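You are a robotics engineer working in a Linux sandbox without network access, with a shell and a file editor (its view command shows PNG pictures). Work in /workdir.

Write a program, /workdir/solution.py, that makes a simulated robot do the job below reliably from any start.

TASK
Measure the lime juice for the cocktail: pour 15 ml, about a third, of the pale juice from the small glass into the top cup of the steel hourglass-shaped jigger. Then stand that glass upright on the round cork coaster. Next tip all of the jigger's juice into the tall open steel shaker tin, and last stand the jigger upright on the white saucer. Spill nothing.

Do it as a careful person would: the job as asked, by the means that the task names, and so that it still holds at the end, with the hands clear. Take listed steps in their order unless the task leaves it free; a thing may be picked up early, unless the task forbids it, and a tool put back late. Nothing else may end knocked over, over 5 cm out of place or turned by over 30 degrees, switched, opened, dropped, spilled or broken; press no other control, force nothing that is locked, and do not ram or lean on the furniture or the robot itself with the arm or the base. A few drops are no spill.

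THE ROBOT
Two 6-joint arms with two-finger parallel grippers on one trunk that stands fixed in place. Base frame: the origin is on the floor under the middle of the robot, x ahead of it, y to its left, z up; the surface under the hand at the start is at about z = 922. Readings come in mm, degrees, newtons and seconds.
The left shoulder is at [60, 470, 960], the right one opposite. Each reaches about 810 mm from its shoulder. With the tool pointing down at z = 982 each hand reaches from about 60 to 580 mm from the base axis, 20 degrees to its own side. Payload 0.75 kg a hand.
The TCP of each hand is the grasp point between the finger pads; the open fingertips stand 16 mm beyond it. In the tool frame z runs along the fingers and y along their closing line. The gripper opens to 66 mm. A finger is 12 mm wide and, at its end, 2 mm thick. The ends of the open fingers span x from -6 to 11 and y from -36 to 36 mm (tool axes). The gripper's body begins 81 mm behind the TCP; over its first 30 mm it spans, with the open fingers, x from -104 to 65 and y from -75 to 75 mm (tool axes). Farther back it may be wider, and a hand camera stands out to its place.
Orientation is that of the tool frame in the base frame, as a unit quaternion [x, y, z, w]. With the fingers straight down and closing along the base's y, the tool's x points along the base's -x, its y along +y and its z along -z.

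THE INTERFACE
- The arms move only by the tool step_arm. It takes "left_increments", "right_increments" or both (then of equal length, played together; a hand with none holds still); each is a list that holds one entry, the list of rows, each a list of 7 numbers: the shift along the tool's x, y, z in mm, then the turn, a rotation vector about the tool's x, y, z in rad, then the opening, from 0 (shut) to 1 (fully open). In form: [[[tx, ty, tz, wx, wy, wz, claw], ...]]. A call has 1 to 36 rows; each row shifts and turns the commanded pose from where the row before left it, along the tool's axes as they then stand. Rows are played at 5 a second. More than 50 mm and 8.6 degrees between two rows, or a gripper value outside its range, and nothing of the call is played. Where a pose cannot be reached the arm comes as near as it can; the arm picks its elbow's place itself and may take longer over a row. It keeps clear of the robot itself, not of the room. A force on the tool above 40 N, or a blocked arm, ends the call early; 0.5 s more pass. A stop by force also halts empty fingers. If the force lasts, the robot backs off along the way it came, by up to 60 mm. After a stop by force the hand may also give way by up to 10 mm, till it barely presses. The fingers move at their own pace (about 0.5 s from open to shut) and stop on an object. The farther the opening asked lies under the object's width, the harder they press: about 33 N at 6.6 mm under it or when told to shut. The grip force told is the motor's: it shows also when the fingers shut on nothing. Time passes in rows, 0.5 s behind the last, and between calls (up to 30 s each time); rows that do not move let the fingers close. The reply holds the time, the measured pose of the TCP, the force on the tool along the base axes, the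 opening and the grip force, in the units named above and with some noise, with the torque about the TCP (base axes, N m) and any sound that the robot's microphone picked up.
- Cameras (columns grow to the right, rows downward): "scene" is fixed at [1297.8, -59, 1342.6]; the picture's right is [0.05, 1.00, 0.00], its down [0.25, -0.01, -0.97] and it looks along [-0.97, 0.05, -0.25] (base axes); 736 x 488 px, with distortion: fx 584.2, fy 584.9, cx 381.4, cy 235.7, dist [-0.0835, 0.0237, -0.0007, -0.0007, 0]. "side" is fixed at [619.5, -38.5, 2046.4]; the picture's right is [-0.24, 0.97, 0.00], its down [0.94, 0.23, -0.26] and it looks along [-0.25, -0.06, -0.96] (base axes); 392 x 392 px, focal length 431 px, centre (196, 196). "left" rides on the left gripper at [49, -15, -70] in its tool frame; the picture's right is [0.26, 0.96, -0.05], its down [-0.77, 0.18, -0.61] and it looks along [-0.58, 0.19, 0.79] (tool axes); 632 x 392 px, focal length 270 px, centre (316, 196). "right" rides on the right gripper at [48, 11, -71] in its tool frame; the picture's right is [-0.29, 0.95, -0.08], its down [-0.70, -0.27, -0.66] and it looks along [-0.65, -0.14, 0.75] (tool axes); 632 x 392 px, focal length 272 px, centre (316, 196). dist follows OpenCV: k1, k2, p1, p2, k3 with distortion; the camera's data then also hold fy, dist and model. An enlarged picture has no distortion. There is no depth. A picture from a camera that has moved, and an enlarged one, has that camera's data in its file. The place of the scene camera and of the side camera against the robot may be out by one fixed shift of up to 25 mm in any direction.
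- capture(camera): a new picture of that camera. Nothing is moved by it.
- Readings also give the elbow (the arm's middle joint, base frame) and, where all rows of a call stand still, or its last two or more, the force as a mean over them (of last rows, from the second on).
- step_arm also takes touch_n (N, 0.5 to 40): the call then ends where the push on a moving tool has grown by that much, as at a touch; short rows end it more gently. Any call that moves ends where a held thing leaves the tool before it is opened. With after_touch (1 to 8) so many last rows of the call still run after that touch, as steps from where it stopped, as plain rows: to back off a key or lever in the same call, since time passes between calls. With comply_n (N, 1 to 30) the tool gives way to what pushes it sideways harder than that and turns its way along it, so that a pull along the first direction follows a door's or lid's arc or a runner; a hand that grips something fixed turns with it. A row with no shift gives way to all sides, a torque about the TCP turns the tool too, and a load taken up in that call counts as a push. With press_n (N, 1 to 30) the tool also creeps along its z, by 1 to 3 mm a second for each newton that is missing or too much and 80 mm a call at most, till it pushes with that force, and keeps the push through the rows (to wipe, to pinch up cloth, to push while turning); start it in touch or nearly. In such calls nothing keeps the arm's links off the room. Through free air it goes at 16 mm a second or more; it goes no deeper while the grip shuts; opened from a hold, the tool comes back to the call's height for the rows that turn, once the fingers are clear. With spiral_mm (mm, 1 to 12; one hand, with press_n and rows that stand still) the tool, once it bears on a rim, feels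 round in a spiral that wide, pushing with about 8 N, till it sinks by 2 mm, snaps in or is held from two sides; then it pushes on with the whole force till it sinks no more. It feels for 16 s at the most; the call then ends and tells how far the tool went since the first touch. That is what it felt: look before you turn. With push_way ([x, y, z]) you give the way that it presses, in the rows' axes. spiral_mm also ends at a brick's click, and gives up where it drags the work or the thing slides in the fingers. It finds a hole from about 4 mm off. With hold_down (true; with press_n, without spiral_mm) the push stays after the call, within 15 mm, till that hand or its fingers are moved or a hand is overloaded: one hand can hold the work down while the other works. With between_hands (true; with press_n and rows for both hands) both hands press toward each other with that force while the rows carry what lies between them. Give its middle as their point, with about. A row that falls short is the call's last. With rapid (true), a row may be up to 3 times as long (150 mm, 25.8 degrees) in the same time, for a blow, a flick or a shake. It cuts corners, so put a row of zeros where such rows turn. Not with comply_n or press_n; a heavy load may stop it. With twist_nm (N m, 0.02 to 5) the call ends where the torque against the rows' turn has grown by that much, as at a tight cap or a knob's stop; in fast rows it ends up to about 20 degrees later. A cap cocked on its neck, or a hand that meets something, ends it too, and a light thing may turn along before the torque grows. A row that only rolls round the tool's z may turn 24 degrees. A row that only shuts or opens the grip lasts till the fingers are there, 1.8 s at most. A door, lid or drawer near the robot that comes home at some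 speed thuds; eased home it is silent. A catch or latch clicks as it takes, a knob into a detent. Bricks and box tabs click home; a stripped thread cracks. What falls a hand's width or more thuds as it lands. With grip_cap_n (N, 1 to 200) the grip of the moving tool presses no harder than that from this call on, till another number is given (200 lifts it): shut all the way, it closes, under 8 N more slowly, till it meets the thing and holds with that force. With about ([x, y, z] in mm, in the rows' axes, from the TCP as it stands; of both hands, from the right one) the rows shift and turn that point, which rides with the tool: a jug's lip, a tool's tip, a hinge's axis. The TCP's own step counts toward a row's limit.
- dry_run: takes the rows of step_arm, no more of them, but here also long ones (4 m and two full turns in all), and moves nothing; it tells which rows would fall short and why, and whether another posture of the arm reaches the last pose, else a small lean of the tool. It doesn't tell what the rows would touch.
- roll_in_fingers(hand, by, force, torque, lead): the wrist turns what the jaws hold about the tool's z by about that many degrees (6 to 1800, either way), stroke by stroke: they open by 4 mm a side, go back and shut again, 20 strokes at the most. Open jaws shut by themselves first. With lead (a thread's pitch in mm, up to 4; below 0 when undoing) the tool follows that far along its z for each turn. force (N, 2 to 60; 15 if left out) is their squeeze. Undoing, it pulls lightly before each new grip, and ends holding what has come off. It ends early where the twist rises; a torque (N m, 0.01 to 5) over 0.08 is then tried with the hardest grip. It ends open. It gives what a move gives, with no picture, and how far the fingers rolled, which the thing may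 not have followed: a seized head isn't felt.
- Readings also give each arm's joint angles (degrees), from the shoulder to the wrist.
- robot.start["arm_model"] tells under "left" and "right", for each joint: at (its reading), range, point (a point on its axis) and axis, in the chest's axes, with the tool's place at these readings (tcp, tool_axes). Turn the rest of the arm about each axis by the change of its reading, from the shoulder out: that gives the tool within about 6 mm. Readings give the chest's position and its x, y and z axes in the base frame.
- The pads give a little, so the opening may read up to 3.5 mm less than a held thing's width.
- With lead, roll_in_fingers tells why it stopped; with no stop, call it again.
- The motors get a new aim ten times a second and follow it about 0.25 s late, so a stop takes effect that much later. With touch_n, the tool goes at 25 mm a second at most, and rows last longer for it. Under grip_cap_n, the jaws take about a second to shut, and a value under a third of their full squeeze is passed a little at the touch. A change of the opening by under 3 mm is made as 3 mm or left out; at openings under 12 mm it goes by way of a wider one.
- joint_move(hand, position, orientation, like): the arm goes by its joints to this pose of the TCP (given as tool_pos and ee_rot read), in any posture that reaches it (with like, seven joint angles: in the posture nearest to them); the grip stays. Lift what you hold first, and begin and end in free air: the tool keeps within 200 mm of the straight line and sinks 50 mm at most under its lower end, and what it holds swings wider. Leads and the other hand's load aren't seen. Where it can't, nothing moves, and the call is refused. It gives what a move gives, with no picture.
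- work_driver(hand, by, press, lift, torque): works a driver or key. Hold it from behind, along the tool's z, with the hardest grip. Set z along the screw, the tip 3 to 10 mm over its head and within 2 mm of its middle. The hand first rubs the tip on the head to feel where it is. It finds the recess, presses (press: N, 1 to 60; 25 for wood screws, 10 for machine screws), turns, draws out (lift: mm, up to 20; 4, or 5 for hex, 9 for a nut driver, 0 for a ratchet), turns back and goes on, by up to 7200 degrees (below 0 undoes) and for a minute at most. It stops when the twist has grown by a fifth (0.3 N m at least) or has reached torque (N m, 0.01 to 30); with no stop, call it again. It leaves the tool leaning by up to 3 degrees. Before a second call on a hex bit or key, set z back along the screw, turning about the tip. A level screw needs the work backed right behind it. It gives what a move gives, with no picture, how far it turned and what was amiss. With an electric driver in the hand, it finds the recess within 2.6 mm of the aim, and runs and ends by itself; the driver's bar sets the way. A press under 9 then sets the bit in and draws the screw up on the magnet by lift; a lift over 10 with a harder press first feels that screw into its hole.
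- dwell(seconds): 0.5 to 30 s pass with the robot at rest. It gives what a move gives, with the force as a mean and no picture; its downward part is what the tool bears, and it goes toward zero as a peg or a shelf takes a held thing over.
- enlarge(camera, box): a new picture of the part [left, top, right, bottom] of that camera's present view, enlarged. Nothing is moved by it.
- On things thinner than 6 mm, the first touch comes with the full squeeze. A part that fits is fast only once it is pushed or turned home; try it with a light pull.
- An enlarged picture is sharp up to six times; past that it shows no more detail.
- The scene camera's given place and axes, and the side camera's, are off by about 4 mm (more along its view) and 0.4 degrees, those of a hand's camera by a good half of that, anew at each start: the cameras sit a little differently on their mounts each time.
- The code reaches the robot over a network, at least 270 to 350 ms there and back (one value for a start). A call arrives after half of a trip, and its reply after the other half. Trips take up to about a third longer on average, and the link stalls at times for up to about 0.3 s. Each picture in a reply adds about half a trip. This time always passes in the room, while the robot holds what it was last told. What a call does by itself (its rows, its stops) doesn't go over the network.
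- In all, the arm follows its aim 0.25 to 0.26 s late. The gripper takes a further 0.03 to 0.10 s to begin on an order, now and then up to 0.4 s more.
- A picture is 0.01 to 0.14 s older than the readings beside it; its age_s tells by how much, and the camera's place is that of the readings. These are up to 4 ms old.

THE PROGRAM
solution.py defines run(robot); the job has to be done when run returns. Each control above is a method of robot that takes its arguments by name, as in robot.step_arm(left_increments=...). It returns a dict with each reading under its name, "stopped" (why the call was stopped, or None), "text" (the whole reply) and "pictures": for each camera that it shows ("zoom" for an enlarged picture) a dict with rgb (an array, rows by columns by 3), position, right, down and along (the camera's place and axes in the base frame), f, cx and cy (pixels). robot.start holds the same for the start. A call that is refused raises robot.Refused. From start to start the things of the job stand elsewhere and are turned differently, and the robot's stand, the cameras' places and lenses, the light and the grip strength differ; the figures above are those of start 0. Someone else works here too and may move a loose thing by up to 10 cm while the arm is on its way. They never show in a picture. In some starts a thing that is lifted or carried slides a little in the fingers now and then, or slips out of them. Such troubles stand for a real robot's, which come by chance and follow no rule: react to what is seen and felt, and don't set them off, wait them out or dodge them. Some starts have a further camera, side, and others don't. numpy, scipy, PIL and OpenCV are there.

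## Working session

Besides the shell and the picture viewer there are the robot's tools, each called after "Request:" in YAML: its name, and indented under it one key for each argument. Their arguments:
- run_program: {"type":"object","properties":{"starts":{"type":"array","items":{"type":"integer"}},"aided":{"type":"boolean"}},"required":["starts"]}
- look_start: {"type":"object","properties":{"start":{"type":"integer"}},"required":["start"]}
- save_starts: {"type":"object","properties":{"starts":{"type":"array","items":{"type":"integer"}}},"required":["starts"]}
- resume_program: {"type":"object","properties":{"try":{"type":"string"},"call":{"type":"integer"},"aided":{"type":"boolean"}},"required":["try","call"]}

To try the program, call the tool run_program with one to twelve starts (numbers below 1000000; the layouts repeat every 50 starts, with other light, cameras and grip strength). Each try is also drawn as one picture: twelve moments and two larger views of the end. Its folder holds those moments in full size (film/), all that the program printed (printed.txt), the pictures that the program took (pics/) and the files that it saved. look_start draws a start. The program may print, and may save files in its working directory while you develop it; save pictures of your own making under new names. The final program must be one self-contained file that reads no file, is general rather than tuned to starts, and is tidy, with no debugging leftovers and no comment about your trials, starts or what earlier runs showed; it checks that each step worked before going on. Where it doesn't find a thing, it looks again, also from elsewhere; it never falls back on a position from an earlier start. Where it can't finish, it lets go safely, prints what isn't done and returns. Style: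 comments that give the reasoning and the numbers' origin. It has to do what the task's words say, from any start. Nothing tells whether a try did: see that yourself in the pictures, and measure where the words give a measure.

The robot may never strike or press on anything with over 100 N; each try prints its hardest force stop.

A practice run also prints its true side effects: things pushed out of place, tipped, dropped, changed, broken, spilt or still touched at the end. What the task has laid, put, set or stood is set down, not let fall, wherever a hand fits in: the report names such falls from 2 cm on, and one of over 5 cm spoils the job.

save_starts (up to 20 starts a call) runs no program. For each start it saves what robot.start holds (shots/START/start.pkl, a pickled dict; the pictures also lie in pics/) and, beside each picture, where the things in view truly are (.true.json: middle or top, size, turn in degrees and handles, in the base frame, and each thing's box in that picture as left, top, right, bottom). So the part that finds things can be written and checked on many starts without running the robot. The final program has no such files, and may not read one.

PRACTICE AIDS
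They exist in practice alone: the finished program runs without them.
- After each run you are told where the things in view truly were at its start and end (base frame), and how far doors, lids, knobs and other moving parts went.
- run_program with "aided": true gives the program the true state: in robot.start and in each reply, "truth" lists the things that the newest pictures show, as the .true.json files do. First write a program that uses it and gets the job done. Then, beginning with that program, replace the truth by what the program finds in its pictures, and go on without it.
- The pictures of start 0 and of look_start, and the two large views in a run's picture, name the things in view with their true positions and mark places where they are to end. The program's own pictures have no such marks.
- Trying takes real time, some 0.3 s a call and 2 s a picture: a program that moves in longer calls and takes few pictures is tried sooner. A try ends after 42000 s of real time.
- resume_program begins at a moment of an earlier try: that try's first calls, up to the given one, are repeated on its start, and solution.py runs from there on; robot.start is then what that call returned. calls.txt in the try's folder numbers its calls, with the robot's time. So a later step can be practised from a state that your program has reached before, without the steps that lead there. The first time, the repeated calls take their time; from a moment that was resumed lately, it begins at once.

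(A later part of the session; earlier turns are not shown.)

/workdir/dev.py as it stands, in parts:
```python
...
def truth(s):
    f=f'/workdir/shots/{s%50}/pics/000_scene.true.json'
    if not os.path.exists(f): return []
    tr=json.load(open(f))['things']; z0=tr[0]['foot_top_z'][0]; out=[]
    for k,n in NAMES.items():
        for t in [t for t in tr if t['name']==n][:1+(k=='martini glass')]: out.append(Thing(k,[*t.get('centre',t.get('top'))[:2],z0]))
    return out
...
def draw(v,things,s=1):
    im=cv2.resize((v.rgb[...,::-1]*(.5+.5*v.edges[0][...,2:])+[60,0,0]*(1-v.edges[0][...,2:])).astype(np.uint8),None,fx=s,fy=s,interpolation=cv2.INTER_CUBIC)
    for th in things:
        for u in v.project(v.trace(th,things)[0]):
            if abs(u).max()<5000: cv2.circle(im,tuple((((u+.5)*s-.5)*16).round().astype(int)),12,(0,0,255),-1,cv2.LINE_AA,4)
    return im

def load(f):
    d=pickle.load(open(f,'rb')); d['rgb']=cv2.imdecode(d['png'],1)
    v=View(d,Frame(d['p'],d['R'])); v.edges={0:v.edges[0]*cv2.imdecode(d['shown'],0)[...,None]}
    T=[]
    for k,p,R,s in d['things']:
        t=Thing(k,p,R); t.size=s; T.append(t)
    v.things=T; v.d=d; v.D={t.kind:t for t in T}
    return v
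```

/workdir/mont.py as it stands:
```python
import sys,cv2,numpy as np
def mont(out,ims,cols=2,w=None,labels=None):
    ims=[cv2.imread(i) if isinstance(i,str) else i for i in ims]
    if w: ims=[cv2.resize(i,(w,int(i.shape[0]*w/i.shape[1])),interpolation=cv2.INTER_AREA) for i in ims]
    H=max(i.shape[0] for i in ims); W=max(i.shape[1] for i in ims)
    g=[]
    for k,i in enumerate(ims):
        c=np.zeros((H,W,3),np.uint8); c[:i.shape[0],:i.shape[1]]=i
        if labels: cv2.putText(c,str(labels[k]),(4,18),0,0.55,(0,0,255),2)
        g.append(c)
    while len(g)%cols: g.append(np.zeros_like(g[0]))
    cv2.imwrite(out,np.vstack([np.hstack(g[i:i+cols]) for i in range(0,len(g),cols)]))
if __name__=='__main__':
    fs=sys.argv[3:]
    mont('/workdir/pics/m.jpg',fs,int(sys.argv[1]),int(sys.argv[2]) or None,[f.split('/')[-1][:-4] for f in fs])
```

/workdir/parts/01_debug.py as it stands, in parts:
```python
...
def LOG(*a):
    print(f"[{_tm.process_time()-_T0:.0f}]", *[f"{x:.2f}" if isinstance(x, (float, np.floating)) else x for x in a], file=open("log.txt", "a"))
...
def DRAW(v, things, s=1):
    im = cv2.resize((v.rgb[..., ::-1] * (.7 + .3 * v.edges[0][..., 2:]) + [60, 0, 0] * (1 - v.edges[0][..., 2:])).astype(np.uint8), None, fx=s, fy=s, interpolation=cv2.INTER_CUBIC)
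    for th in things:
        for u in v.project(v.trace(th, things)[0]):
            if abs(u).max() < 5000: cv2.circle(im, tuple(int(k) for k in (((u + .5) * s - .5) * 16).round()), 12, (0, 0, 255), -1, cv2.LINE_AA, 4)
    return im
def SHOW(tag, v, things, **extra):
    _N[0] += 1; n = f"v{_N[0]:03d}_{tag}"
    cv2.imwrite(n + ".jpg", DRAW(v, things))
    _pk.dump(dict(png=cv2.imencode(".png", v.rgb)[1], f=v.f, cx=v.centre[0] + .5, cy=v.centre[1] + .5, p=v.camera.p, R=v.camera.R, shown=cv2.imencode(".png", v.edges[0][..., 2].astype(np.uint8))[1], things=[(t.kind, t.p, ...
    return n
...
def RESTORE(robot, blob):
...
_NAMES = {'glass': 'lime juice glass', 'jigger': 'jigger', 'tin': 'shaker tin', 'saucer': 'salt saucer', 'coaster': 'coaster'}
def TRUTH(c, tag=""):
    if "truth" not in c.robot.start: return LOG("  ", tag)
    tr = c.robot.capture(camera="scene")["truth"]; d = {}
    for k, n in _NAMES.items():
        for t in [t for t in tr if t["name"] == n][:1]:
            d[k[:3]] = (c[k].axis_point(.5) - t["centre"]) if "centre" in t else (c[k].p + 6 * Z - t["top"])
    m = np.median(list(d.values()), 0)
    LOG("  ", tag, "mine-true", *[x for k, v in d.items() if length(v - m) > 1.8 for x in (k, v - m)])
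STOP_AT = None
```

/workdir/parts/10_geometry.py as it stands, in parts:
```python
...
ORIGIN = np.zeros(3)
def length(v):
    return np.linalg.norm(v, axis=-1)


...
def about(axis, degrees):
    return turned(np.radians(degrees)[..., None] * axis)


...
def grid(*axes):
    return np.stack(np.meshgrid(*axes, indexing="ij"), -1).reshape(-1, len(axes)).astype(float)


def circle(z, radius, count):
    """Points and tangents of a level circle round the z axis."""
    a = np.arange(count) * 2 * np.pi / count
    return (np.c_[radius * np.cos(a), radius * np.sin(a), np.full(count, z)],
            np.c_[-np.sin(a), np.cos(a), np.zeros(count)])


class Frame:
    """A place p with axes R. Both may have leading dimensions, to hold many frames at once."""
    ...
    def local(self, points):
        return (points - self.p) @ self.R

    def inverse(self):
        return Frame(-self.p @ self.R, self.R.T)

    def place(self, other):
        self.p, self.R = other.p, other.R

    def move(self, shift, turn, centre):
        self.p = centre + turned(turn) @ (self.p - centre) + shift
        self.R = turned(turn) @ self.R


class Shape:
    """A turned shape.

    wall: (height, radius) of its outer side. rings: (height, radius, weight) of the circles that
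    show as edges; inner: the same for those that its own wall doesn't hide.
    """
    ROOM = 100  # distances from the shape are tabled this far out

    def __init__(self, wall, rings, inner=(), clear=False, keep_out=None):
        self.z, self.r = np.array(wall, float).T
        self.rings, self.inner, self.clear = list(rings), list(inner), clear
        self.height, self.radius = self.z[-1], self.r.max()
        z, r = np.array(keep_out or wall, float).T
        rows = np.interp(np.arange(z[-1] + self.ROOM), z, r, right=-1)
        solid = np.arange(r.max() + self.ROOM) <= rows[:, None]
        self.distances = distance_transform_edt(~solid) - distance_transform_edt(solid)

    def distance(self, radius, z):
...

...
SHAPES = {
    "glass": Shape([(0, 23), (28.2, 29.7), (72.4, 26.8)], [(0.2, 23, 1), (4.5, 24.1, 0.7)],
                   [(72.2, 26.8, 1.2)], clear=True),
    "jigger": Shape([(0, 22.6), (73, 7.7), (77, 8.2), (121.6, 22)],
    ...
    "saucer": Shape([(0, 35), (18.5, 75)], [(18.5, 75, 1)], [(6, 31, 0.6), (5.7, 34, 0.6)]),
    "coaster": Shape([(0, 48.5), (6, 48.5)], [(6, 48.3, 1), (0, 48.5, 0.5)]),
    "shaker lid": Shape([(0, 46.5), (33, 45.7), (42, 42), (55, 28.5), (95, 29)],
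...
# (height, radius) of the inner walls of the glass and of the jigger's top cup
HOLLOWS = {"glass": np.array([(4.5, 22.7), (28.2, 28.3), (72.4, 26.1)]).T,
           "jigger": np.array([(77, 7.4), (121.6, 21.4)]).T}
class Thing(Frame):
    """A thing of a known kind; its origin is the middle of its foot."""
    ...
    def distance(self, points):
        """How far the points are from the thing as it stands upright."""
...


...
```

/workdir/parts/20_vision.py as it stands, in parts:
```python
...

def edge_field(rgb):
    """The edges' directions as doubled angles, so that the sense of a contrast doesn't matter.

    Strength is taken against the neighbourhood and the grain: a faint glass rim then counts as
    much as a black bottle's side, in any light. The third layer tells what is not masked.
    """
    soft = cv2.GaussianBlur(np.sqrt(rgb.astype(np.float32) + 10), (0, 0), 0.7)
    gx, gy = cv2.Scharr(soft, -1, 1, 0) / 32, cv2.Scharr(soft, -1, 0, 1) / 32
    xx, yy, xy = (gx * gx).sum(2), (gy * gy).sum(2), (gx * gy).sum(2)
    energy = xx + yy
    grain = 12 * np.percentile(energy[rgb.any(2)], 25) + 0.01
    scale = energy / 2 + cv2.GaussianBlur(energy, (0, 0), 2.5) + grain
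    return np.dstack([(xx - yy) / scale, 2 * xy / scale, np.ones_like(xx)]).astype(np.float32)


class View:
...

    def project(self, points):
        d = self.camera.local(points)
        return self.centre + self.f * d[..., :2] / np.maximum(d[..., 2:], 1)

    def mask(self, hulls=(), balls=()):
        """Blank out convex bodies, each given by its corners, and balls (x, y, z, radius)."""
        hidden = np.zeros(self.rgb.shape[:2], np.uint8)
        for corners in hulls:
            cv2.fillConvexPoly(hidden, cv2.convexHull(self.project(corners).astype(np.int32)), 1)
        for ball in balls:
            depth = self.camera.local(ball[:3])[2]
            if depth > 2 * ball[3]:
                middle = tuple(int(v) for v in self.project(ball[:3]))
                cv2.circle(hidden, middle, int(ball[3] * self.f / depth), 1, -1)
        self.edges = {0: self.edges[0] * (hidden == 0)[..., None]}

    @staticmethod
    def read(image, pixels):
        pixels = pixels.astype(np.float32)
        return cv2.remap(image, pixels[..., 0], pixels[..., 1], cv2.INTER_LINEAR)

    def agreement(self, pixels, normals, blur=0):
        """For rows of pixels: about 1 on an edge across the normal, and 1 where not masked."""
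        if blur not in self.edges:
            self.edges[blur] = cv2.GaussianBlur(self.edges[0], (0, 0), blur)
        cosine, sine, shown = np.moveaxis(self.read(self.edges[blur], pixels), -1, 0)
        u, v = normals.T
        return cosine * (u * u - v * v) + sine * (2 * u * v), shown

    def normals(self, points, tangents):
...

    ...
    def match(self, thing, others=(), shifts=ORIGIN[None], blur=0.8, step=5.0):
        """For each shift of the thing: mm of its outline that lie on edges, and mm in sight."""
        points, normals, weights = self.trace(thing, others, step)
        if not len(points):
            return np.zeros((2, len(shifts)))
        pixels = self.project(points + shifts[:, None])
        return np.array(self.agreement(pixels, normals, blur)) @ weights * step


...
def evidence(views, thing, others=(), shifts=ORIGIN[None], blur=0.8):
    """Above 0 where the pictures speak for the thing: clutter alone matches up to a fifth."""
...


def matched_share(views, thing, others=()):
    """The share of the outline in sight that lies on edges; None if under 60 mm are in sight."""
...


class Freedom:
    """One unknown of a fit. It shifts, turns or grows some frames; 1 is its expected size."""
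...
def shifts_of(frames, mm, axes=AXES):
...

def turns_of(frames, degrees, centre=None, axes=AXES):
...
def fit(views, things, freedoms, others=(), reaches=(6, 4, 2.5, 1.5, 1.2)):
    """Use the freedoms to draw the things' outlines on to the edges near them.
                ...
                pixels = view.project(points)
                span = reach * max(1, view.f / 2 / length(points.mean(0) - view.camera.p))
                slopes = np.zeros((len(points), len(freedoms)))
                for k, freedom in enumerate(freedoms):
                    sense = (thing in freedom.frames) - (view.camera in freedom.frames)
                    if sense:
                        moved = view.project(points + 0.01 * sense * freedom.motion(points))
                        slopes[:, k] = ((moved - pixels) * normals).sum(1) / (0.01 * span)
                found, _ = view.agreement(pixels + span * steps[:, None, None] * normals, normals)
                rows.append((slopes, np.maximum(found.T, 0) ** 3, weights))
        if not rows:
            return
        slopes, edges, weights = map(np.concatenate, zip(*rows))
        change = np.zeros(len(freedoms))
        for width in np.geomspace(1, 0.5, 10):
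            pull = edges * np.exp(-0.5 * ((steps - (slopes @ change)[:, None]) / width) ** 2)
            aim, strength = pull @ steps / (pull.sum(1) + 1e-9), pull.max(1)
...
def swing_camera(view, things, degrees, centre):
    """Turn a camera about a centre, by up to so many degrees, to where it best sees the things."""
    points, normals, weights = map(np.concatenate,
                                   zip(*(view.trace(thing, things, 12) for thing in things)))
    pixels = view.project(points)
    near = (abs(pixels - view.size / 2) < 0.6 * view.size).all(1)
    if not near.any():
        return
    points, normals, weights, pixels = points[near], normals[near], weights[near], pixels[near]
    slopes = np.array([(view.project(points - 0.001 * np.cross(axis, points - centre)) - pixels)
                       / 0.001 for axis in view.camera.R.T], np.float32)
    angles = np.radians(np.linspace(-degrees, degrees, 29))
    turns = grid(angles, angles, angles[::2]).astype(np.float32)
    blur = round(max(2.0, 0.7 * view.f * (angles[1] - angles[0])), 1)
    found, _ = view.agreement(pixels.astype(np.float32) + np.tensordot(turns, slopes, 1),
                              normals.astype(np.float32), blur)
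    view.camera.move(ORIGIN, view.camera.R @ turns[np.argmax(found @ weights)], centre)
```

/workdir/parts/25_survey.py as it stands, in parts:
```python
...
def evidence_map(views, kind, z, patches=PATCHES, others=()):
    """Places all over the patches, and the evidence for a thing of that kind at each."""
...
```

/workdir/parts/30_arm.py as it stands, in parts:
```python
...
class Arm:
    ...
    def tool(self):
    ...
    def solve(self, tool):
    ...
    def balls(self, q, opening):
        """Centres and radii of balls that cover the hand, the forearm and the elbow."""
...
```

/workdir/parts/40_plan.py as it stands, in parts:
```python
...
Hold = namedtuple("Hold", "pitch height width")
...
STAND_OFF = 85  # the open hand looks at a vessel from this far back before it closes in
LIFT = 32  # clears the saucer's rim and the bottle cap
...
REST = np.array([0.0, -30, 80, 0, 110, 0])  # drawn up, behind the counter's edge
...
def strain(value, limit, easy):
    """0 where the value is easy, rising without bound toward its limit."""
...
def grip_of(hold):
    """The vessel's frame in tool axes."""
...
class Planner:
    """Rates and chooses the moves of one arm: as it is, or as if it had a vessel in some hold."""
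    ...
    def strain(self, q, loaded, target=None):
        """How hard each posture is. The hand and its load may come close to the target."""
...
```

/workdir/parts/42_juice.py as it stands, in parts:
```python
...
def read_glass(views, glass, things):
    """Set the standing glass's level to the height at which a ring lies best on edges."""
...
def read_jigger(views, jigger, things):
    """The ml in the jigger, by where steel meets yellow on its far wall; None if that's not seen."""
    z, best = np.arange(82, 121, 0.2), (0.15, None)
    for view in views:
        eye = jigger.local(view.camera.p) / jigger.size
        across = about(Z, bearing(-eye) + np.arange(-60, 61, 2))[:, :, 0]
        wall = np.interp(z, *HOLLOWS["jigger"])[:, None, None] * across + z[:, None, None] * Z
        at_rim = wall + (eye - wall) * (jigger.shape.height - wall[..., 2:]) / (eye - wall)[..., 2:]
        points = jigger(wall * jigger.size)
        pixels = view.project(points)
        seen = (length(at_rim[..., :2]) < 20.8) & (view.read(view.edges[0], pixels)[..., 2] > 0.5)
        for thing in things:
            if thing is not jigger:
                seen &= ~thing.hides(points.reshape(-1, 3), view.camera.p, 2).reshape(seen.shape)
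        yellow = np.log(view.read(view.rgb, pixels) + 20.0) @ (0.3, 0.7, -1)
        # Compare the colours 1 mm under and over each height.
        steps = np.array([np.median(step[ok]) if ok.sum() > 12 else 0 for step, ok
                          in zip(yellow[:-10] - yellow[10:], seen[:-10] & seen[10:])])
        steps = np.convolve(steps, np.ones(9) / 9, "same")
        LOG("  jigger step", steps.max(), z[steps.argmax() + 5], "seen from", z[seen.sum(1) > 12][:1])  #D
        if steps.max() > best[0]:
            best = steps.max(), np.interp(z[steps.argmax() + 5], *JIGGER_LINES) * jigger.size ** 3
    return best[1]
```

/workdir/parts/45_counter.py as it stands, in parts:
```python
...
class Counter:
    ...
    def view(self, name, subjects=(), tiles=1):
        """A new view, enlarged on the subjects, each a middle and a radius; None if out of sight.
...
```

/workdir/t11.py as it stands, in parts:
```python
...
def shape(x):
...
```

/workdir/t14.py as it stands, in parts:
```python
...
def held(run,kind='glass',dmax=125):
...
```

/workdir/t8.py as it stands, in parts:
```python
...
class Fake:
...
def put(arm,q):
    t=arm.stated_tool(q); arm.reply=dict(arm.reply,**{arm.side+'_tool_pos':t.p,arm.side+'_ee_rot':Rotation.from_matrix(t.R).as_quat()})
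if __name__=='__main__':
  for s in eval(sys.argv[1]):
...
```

View /workdir/pics/u.jpg

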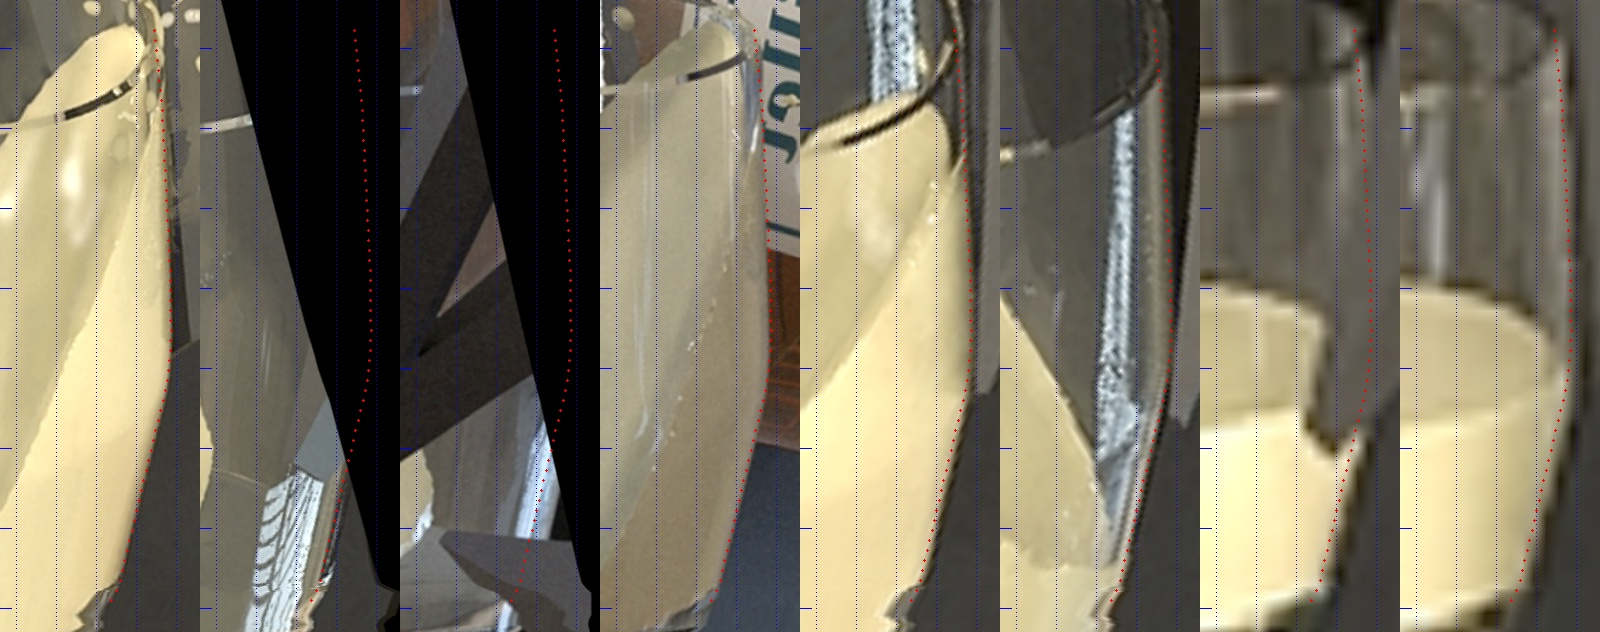

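```bash
cd /workdir && cat > ed.py <<'EOF'
def sub(f,a,b,n=1):
    f='/workdir/parts/'+f if '/' not in f else f
    t=open(f).read(); assert t.count(a)==n,(f,a,t.count(a)); open(f,'w').write(t.replace(a,b))
def between(f,a,b,new):
    f='/workdir/parts/'+f; t=open(f).read(); i=t.index(a); j=t.index(b,i) if b else len(t); open(f,'w').write(t[:i]+new+t[j:])
EOF
python3 - <<'EOF'
from ed import *
G,V='10_geometry.py','20_vision.py'
sub(G,'''Shape([(0, 23), (28.2, 29.7), (72.4, 26.8)], [(0.2, 23, 1), (4.5, 24.1, 0.7)],
                   [(72.2, 26.8, 1.2)], clear=True)''','''Shape([(0, 22.1), (26, 28.6), (33, 29.35), (42, 29.2), (61, 28.3), (72.3, 27.3)],
                   [(2.5, 22.7, 1.2)], [(72.1, 26.9, 1.2)], clear=True)''')
sub(G,'[(4.5, 22.7), (28.2, 28.3), (72.4, 26.1)]','[(4.5, 21.9), (26, 27.4), (34, 28.2), (61, 27.3), (72.3, 26.4)]')
sub(G,'[(6, 48.3, 1), (0, 48.5, 0.5)])','[(6, 48.3, 0.8), (0, 48.5, 0.8)], by_hue=True)')
sub(G,'clear=False, keep_out=None):','clear=False, by_hue=False, keep_out=None):')
sub(G,'self.rings, self.inner, self.clear = list(rings), list(inner), clear','self.rings, self.inner, self.clear, self.by_hue = list(rings), list(inner), clear, by_hue')
sub(G,'''its own wall doesn't hide.
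''','''its own wall doesn't hide. by_hue: it is too
    speckled for edges of brightness, but yellower than the counter.
''')
between(V,'def edge_field','    def project','''def yellowness(rgb):
    """About 0 for grey and 0.3 for cork, in light and in shade."""
    return np.log(rgb + np.float32(20)) @ np.float32((0.3, 0.7, -1))


def edge_field(image, shown, softness):
    """The edges' directions as doubled angles, so that the sense of a contrast doesn't matter.

    Strength is taken against the neighbourhood and the grain: a faint glass rim then counts as
    much as a black bottle's side, in any light. The third layer tells what is not masked.
    """
    soft = cv2.GaussianBlur(image, (0, 0), softness)
    gx, gy = (np.atleast_3d(cv2.Scharr(soft, -1, *way)) / 32 for way in ((1, 0), (0, 1)))
    xx, yy, xy = (gx * gx).sum(2), (gy * gy).sum(2), (gx * gy).sum(2)
    energy = xx + yy
    grain = 12 * np.percentile(energy, 25) + 0.01
    scale = energy / 2 + cv2.GaussianBlur(energy, (0, 0), 2.5) + grain
    return np.dstack([xx - yy, 2 * xy, scale]) * (shown / scale)[..., None]


class View:
    """A picture without distortion, and the frame of its camera (right, down, along)."""

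    def __init__(self, picture, camera):
        self.rgb, self.f, self.camera = picture["rgb"], picture["f"], camera
        self.centre = np.array([picture["cx"], picture["cy"]]) - 0.5
        self.size = np.array(self.rgb.shape[1::-1])
        self.shown = np.ones(self.rgb.shape[:2], np.uint8)
        self.edges, self.reduced = {}, {1: self}

    def coarse(self, point):
        """The view at about 1.2 mm a pixel near the point, which suits a search in 3 mm steps."""
        k = 2 ** (np.clip(np.round(2 * np.log2(length(point - self.camera.p) / 1.2 / self.f)),
                          -4, 0) / 2)
        if k not in self.reduced:
            rgb, shown = (cv2.resize(image, None, fx=k, fy=k, interpolation=cv2.INTER_AREA)
                          for image in (self.rgb, self.shown))
            cx, cy = k * (self.centre + 0.5)
            self.reduced[k] = View(dict(rgb=rgb, f=k * self.f, cx=cx, cy=cy), self.camera)
            self.reduced[k].shown = shown
        return self.reduced[k]

''')
between(V,'        hidden = np.zeros(self.rgb','    @staticmethod','''        for corners in hulls:
            hull = cv2.convexHull(self.project(corners).astype(np.int32))
            cv2.fillConvexPoly(self.shown, hull, 0)
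        for ball in balls:
            depth = self.camera.local(ball[:3])[2]
            if depth > 2 * ball[3]:
                middle = tuple(int(v) for v in self.project(ball[:3]))
                cv2.circle(self.shown, middle, int(ball[3] * self.f / depth), 0, -1)

''')
between(V,'    def agreement(','        u, v = normals.T','''    def field(self, by_hue, blur=0):
        if (by_hue, blur) not in self.edges:
            if blur:
                field = cv2.GaussianBlur(self.field(by_hue), (0, 0), blur)
            elif by_hue:
                field = edge_field(12 * yellowness(self.rgb), self.shown, 1.4)
            else:
                field = edge_field(np.sqrt(self.rgb + np.float32(10)), self.shown, 0.7)
            self.edges[by_hue, blur] = field
        return self.edges[by_hue, blur]

    def agreement(self, pixels, normals, by_hue=False, blur=0):
        """For rows of pixels: about 1 on an edge across the normal, and 1 where not masked."""
        cosine, sine, shown = np.moveaxis(self.read(self.field(by_hue, blur), pixels), -1, 0)
''')
sub(V,'self.agreement(pixels, normals, blur))','self.agreement(pixels, normals, thing.shape.by_hue, blur))')
sub(V,'''view.agreement(pixels + span * steps[:, None, None] * normals, normals)''','''view.agreement(pixels + span * steps[:, None, None] * normals, normals,
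                                          thing.shape.by_hue)''')
sub(V,'normals.astype(np.float32), blur)','normals.astype(np.float32), blur=blur)')
sub('42_juice.py','(view.read(view.edges[0], pixels)[..., 2] > 0.5)','(view.read(view.shown, pixels) > 0)')
sub('42_juice.py','np.log(view.read(view.rgb, pixels) + 20.0) @ (0.3, 0.7, -1)','yellowness(view.read(view.rgb, pixels))')
for f in ('parts/01_debug.py','./dev.py'):
    t=open(f).read().replace('v.edges[0][..., 2:]','v.shown[..., None]').replace('v.edges[0][...,2:]','v.shown[...,None]').replace('v.edges[0][..., 2].astype(np.uint8)','v.shown').replace("v.edges={0:v.edges[0]*cv2.imdecode(d['shown'],0)[...,None]}","v.shown=cv2.imdecode(d['shown'],0)"); open(f,'w').write(t)
sub('01_debug.py','''    LOG("  ", tag, "mine-true",''','''    LOG("  ", tag, *[f"TILT {t['tilt']} mine {c[k].tilt:.1f}" for k, n in _NAMES.items() for t in tr if t["name"] == n and c[k] not in c.standing], "mine-true",''')
EOF
cat > t19.py <<'EOF'
from dev import *
for d in sorted(glob.glob('runs/*')):
    fs=sorted(glob.glob(d+'/v*_survey.pkl'))
    if not fs: continue
    try: V=[load(f) for f in fs]
    except Exception as e: print(d,e); continue
    T=V[0].things; tr={t.kind:t for t in truth(int(d.split('start')[1]))}; off=V[0].D['tin'].p-tr['tin'].p; out=[]
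    for k in ('coaster','glass'):
        P,F=evidence_map(V,k,T[0].p[2]); near=length(P-tr[k].p-off)<20; t=Thing(k,P[near][F[near].argmax()])
        O=[o for o in T if o.kind!=k]
        if k=='glass': read_glass(V,t,O)
        fit(V,[t],shifts_of([t],3,(X,Y))+[Freedom([t],grow=.02)],O)
        out+=[k,round(F[near].max()),round(F[length(P-tr[k].p-off)>40].max()),round(t.size,3),np.array([100*(matched_share([v.coarse(t.p)],t,O) or 0) for v in V]).astype(int)]
    print(d[5:],*out,flush=True)
EOF
python3 t19.py; rm -f log.txt
```

```text
010_start23 coaster 690 127 0.981 [86 68  0 91 90] glass 392 4 1.013 [62 48 49  0 55]
011_start23 coaster 690 124 0.98 [86 68  0 91 90] glass 391 11 1.013 [62 49 51  0 54]
017_start22 coaster 692 123 1.016 [89 52 87 90 89] glass 504 15 0.993 [63 53 52 53 51]
023_start1 coaster 601 160 1.012 [80 57  0 83 81] glass 341 3 1.011 [52 57 50 46 52]
023_start18 coaster 582 344 0.996 [81 66  0 80 80] glass 279 0 1.012 [53 41 35  0 48]
023_start3 coaster 722 212 0.985 [89 67 90 90 88] glass 381 16 1.016 [70 48 48  0 58]
```

```bash
cd /workdir && cat > t20.py <<'EOF'
from t14 import *
V=[load(f) for f in sorted(glob.glob('runs/023_start18/v*_survey.pkl'))]; P,F=evidence_map(V,'coaster',V[0].things[0].p[2]); F[length(P-P[F.argmax()])<40]=0; print(P[F.argmax()])
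def cands(tool,load,view,K=5):
    views=coarse([view],load)
    slides = grid(np.arange(-20, 21, 2), [0], np.arange(-12, 13, 2)) @ tool.R.T
    swings, found = np.radians(np.arange(-24, 25, 3))[:, None] * tool.R[:, 1], []
    for swing in swings:
        trial = copy(load); trial.move(ORIGIN, swing, tool.p)
        found.append(evidence(views, trial, (), slides, 1.2)- 0.7 * (np.degrees(length(swing)) + length(slides)))
    T=[copy(load)]
    for i,j in zip(*np.unravel_index(np.argsort(-np.ravel(found))[:K],np.shape(found))):
        T.append(copy(load)); T[-1].move(slides[j],swings[i],tool.p)
    for t in T: fit([view],[t],shifts_of([t],1,tool.R.T)+turns_of([t],1.5,tool.p,[tool.R[:,1]]),reaches=(2,1.5,1,.7))
    return T,[evidence([view],t)[0] for t in T]
for run,kind,side in (('023_start1','glass','left'),('023_start18','glass','right'),('023_start3','glass','left'),('017_start22','glass',None),('023_start3','jigger','right'),('017_start22','jigger',None)):
    st=pickle.load(open(f'runs/{run}/ck_{kind}.pkl','rb')); a=[a for a in st['arms'].values() if a['load']][0]; mount=Frame(*a['mount'])
    import re
    h=re.findall(f'leg {kind} .*pitch=(\d+), height=(\d+)',open(f'runs/{run}/log.txt').read())[0]; grip=grip_of(Hold(int(h[0]),int(h[1]),0)); print(run,kind,h)
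    fl=sorted(glob.glob(f'runs/{run}/v*_read.pkl'))[0]
    for f in held(run,kind,110):
        v=load(f); tool=v.camera@mount.inverse(); g=v.D[kind]; g.size=1; g.place(tool@grip)
        if kind=='glass': g.level=[t for t in st['things'] if t[0]=='glass'][0][4] if f<fl else None
        t0=time.time(); T,E=cands(tool,g,v,8); k=int(np.argmax(E))
        def d(t): G=tool.inverse()@t; return f'{G.inverse().p} {np.degrees(np.arctan2(-G.R[2,2],-G.R[0,2])):.1f}'
        print(' ',f[-13:-9],d(T[0]),round(E[0]),'|',k,d(T[k]),round(E[k]),f'share {matched_share([v],T[k]):.2f} {time.time()-t0:.1f}s')
        grip=tool.inverse()@T[k if E[k]>E[0]+15 else 0]
EOF
python3 t20.py 2>&1 | grep -v Warn
```

```text
  h=re.findall(f'leg {kind} .*pitch=(\d+), height=(\d+)',open(f'runs/{run}/log.txt').read())[0]; grip=grip_of(Hold(int(h[0]),int(h[1]),0)); print(run,kind,h)
[600.  129.  928.7]
023_start1 glass ('50', '45')
  v021 [ 0.6 -0.4 45.8] 48.9 40 | 5 [ 4.6  0.6 45.5] 50.3 87 share 0.45 0.1s
  v024 [ 8.4  0.6 48.1] 50.8 52 | 3 [ 9.5  0.1 48.1] 50.0 90 share 0.45 0.1s
  v028 [10.9  0.2 47.6] 51.3 78 | 8 [11.5  0.2 48.4] 53.8 82 share 0.57 0.1s
  v032 [11.3  0.3 47.5] 51.9 71 | 4 [ 4.1  1.  52. ] 48.6 72 share 0.50 0.1s
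  v055 [12.7  1.  49. ] 50.6 80 | 7 [14.   0.8 49.6] 54.3 87 share 0.62 0.1s
  v058 [12.8  1.  49. ] 50.6 87 | 7 [14.9  0.8 49.8] 56.8 88 share 0.62 0.1s
  v061 [13.7  0.6 48.8] 50.6 60 | 0 [13.7  0.6 48.8] 50.6 60 share 0.48 0.1s
  v064 [12.9  1.  49. ] 50.6 82 | 4 [14.1  0.7 49.6] 54.1 83 share 0.60 0.1s
  v067 [11.2  0.  48.9] 50.7 58 | 8 [ 5.8  0.5 55.6] 46.5 64 share 0.48 0.1s
  v070 [11.  -0.3 48.9] 50.7 66 | 3 [10.8 -0.4 49. ] 50.4 66 share 0.49 0.1s
  v073 [11.3  0.  48.6] 50.5 55 | 0 [11.3  0.  48.6] 50.5 55 share 0.44 0.1s
023_start18 glass ('50', '45')
  v024 [-1.3  2.  44.5] 52.0 58 | 8 [ 1.7  0.8 42.9] 50.1 80 share 0.46 0.1s
  v027 [ 1.4 -0.1 42.9] 50.0 85 | 2 [ 1.5 -0.1 42.9] 50.0 86 share 0.48 0.1s
  v031 [ 1.   1.1 42.7] 49.9 73 | 0 [ 1.   1.1 42.7] 49.9 73 share 0.56 0.1s
  v035 [ 0.4  1.4 42.8] 49.6 54 | 0 [ 0.4  1.4 42.8] 49.6 54 share 0.47 0.1s
  v039 [ 0.9  1.1 42.7] 49.9 76 | 0 [ 0.9  1.1 42.7] 49.9 76 share 0.57 0.1s
023_start3 glass ('50', '45')
  v021 [ 3.7  0.1 42.9] 49.8 110 | 6 [ 3.7  0.1 42.9] 49.8 111 share 0.52 0.1s
  v024 [ 3.8 -0.4 42.8] 50.0 123 | 2 [ 3.8 -0.5 42.8] 50.0 124 share 0.57 0.1s
  v028 [ 5.4 -0.4 43.4] 50.8 87 | 7 [ 5.4 -0.3 43.1] 50.1 90 share 0.57 0.1s
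  v043 [ 4.4  0.  43. ] 49.9 60 | 5 [ 1.4 -1.7 43. ] 48.3 65 share 0.47 0.1s
  v046 [ 4.2 -0.1 43. ] 50.0 54 | 2 [ 4.2  0.  43. ] 50.0 55 share 0.43 0.1s
017_start22 glass ('30', '45')
  v021 [ 1.7 -1.7 44.3] 30.1 97 | 4 [ 1.7 -1.5 43.6] 28.3 114 share 0.51 0.1s
  v024 [ 2.9 -1.9 44.4] 28.3 -52 | 5 [ 2.5 -0.7 49.9] 29.9 61 share 0.43 0.1s
  v028 [ 2.7 -1.1 49.8] 31.2 65 | 1 [ 2.8 -1.1 49.8] 31.3 66 share 0.53 0.1s
  v035 [ 3.8 -0.6 52.5] 32.8 77 | 0 [ 3.8 -0.6 52.5] 32.8 77 share 0.57 0.1s
  v038 [ 3.4 -1.1 52.6] 33.3 60 | 8 [ 3.4 -1.2 52.5] 33.3 60 share 0.49 0.1s
023_start3 jigger ('16', '74')
  v062 [ 2.4 -0.2 72.7] 18.7 52 | 4 [-0.9  1.  70.8] 21.9 59 share 0.57 0.1s
  v065 [ 2.4 -0.3 72.8] 18.8 51 | 3 [ 4.9 -0.6 75.8] 17.9 61 share 0.67 0.1s
  v068 [ 2.8  0.2 72.1] 17.3 50 | 4 [ 7.2 -0.4 77.7] 15.7 63 share 0.69 0.1s
  v071 [ 2.2  0.9 72.4] 18.6 66 | 0 [ 2.2  0.9 72.4] 18.6 66 share 0.63 0.1s
017_start22 jigger ('22', '74')
  v054 [-0.7  0.  74.4] 23.8 48 | 5 [ 0.8  0.  74.5] 25.5 56 share 0.59 0.1s
  v057 [-0.3  1.5 74.6] 23.2 51 | 0 [-0.3  1.5 74.6] 23.2 51 share 0.50 0.1s
  v060 [ 3.4  0.2 75.4] 21.6 57 | 6 [-8.  2. 73.] 37.5 58 share 0.52 0.1s
  v063 [ 3.5  0.5 75.7] 21.9 42 | 2 [ 0.7  1.1 74.4] 26.0 44 share 0.47 0.1s
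  v066 [ 3.   0.7 75.5] 22.4 37 | 8 [ 3.6  0.6 76.7] 24.8 46 share 0.51 0.1s
```

```bash
cd /workdir && cat > t21.py <<'EOF'
from t8 import *
import base64
def restore(run,tag):
    st=pickle.load(open(f'runs/{run}/ck_{tag}.pkl','rb')); r=Fake(1); c=RESTORE(r,base64.b64encode(pickle.dumps((st,st['pics']))))
    for a in c.arms.values(): put(a,REST)
    return c
def explain(P,foot,base):
    a=P.arm; hd=np.arange(-180,180,5.); tools=Frame(foot,about(Z,hd[:,None]))@P.grip.inverse()
    back = np.linspace(STAND_OFF, 0, 4)[:, None] * tools.R[..., 2]
    q=a.solve(Frame(np.concatenate([tools.p - back, tools.p + LIFT * Z], 1),tools.R)); ce,ra=a.balls(q,66); S=P.strain(q,False,base)
    D=np.array([t.distance(ce)-ra for t in P.things])
    for i in np.nonzero((q[:,3,2]>15)&(q[:,3,4]<125))[0]:
        k=np.unravel_index(D[:,i].argmin(),D[:,i].shape); print(hd[i],q[i,3].round(),np.minimum(S[i],999),P.things[k[0]].kind,int(k[1]),int(k[2]),round(D[:,i].min()),'h',round((ce[i,...,2]-ra).min()-P.z))
if __name__=='__main__':
  for run,tag,b in (('023_start18','glass','coaster'),('023_start3','jigger','saucer')):
    c=restore(run,tag); a=[a for a in c.arms.values() if a.load][0]; print(run,a.errors,[(t.kind[:4],t.p[:2].round()) for t in c.things]); explain(Planner(c,a),c[b].p+6*Z,c[b])
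EOF
python3 t21.py; tail -12 runs/023_start18/log.txt | head -4; tail -3 runs/023_start18/moves.txt
```

```text
023_start18 [ -0.6   0.2   0.6   1.3   0.   -1.3 -15.9  -6.5   7.2] [('sauc', array([577.,  -5.])), ('tin', array([ 606., -140.])), ('mezc', array([ 513., -294.])), ('mart', array([447., 301.])), ('liqu', array([ 374., -202.])), ('shak', array([598., 128.])), ('mart', array([620., 308.])), ('glas', array([399., -80.])), ('coas', array([379., 123.])), ('bott', array([376., 223.])), ('jigg', array([ 459., -104.]))]
40.0 [ 65.  58.  21. -15.  69.  26.] [  0.5   1.    2.5 999.  999. ] coaster 3 1 24 h 30
45.0 [ 64.  54.  27. -12.  65.  21.] [  0.3   0.5   1.2   7.5 999. ] coaster 3 1 24 h 30
50.0 [63. 53. 30. -8. 62. 15.] [  0.1   0.3   0.8   3.  999. ] coaster 3 1 24 h 30
55.0 [62. 52. 32. -4. 60.  8.] [  0.1   0.2   0.6   2.1 999. ] coaster 3 1 24 h 30
60.0 [61. 51. 33. -0. 60.  1.] [  0.    0.2   0.6   1.9 999. ] coaster 3 1 24 h 30
65.0 [60. 51. 33.  4. 60. -6.] [  0.    0.2   0.6   2.  999. ] coaster 3 1 24 h 30
70.0 [ 59.  52.  31.   8.  61. -12.] [  0.1   0.3   0.7   2.6 999. ] coaster 3 1 24 h 30
75.0 [ 58.  54.  29.  11.  64. -19.] [  0.2   0.4   1.    4.7 999. ] coaster 3 1 24 h 30
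80.0 [ 57.  56.  24.  15.  67. -24.] [  0.4   0.8   1.8 999.  999. ] coaster 3 1 24 h 30
023_start3 [  1.4  -0.4   0.6   1.    2.2  -3.9  18.5 -24.5   1.7] [('sauc', array([655.,  19.])), ('tin', array([ 617., -210.])), ('mart', array([550., 270.])), ('mezc', array([ 598., -367.])), ('liqu', array([ 494., -282.])), ('mart', array([665., 306.])), ('glas', array([438., 170.])), ('coas', array([440., 169.])), ('shak', array([660., 165.])), ('jigg', array([ 562., -140.])), ('bott', array([408., 291.]))]
30.0 [ 45.  61.  26. -35.  26.  37.] [  0.9   0.8   0.6  10.5 999. ] saucer 3 29 27 h 43
35.0 [ 44.  59.  31. -24.  21.  26.] [ 46.4   9.8   2.4   3.2 999. ] saucer 3 29 27 h 43
40.0 [42. 58. 32. -7. 18.  7.] [999.  999.   23.2   2.9 828. ] saucer 3 29 27 h 43
45.0 [ 41.  58.  32.  13.  19. -14.] [999.  999.   10.8   3.7 999. ] tin 0 24 18 h 43
50.0 [ 39.  59.  30.  28.  22. -30.] [ 26.7   5.5   3.9   6.9 999. ] tin 0 24 7 h 43
55.0 [ 38.  62.  25.  38.  28. -40.] [999.   35.8  99.  999.  999. ] tin 0 24 0 h 43
[61]   jigger step 0.15 112.40 seen from [102.]
[61] POURED 20.28 7.70
[62]   jigger step 0.25 113.80 seen from [100.6]
[62]   jigger step 0.24 114.00 seen from [102.]
t177 r n10 tcp [ 427.1  -88.7 1090.5] q [33. 30. 50. 38. 88. 11.] lag [-0.1  1.1 -0.5 -0.4  0.6  0.6] F [-3.5, -3.0, 0.4] w 58.1 33.1  
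t182 r n19 tcp [ 401.7  -70.7 1109. ] q [50. 13. 72. -3. 59.  5.] lag [-0.3  2.6 -0.1  0.2  0.4 -0.5] F [15.3, 16.5, 7.0] w 58.1 32.8  
t190 l n28 tcp [ 248.5  470.9 1260.8] q [  0. -31.  81.   0. 109.   2.] lag [-0.1  0.9 -0.2  0.3 -0.2  0.1] F [5.8, -2.3, 7.6] w 66.1 0.0  
```

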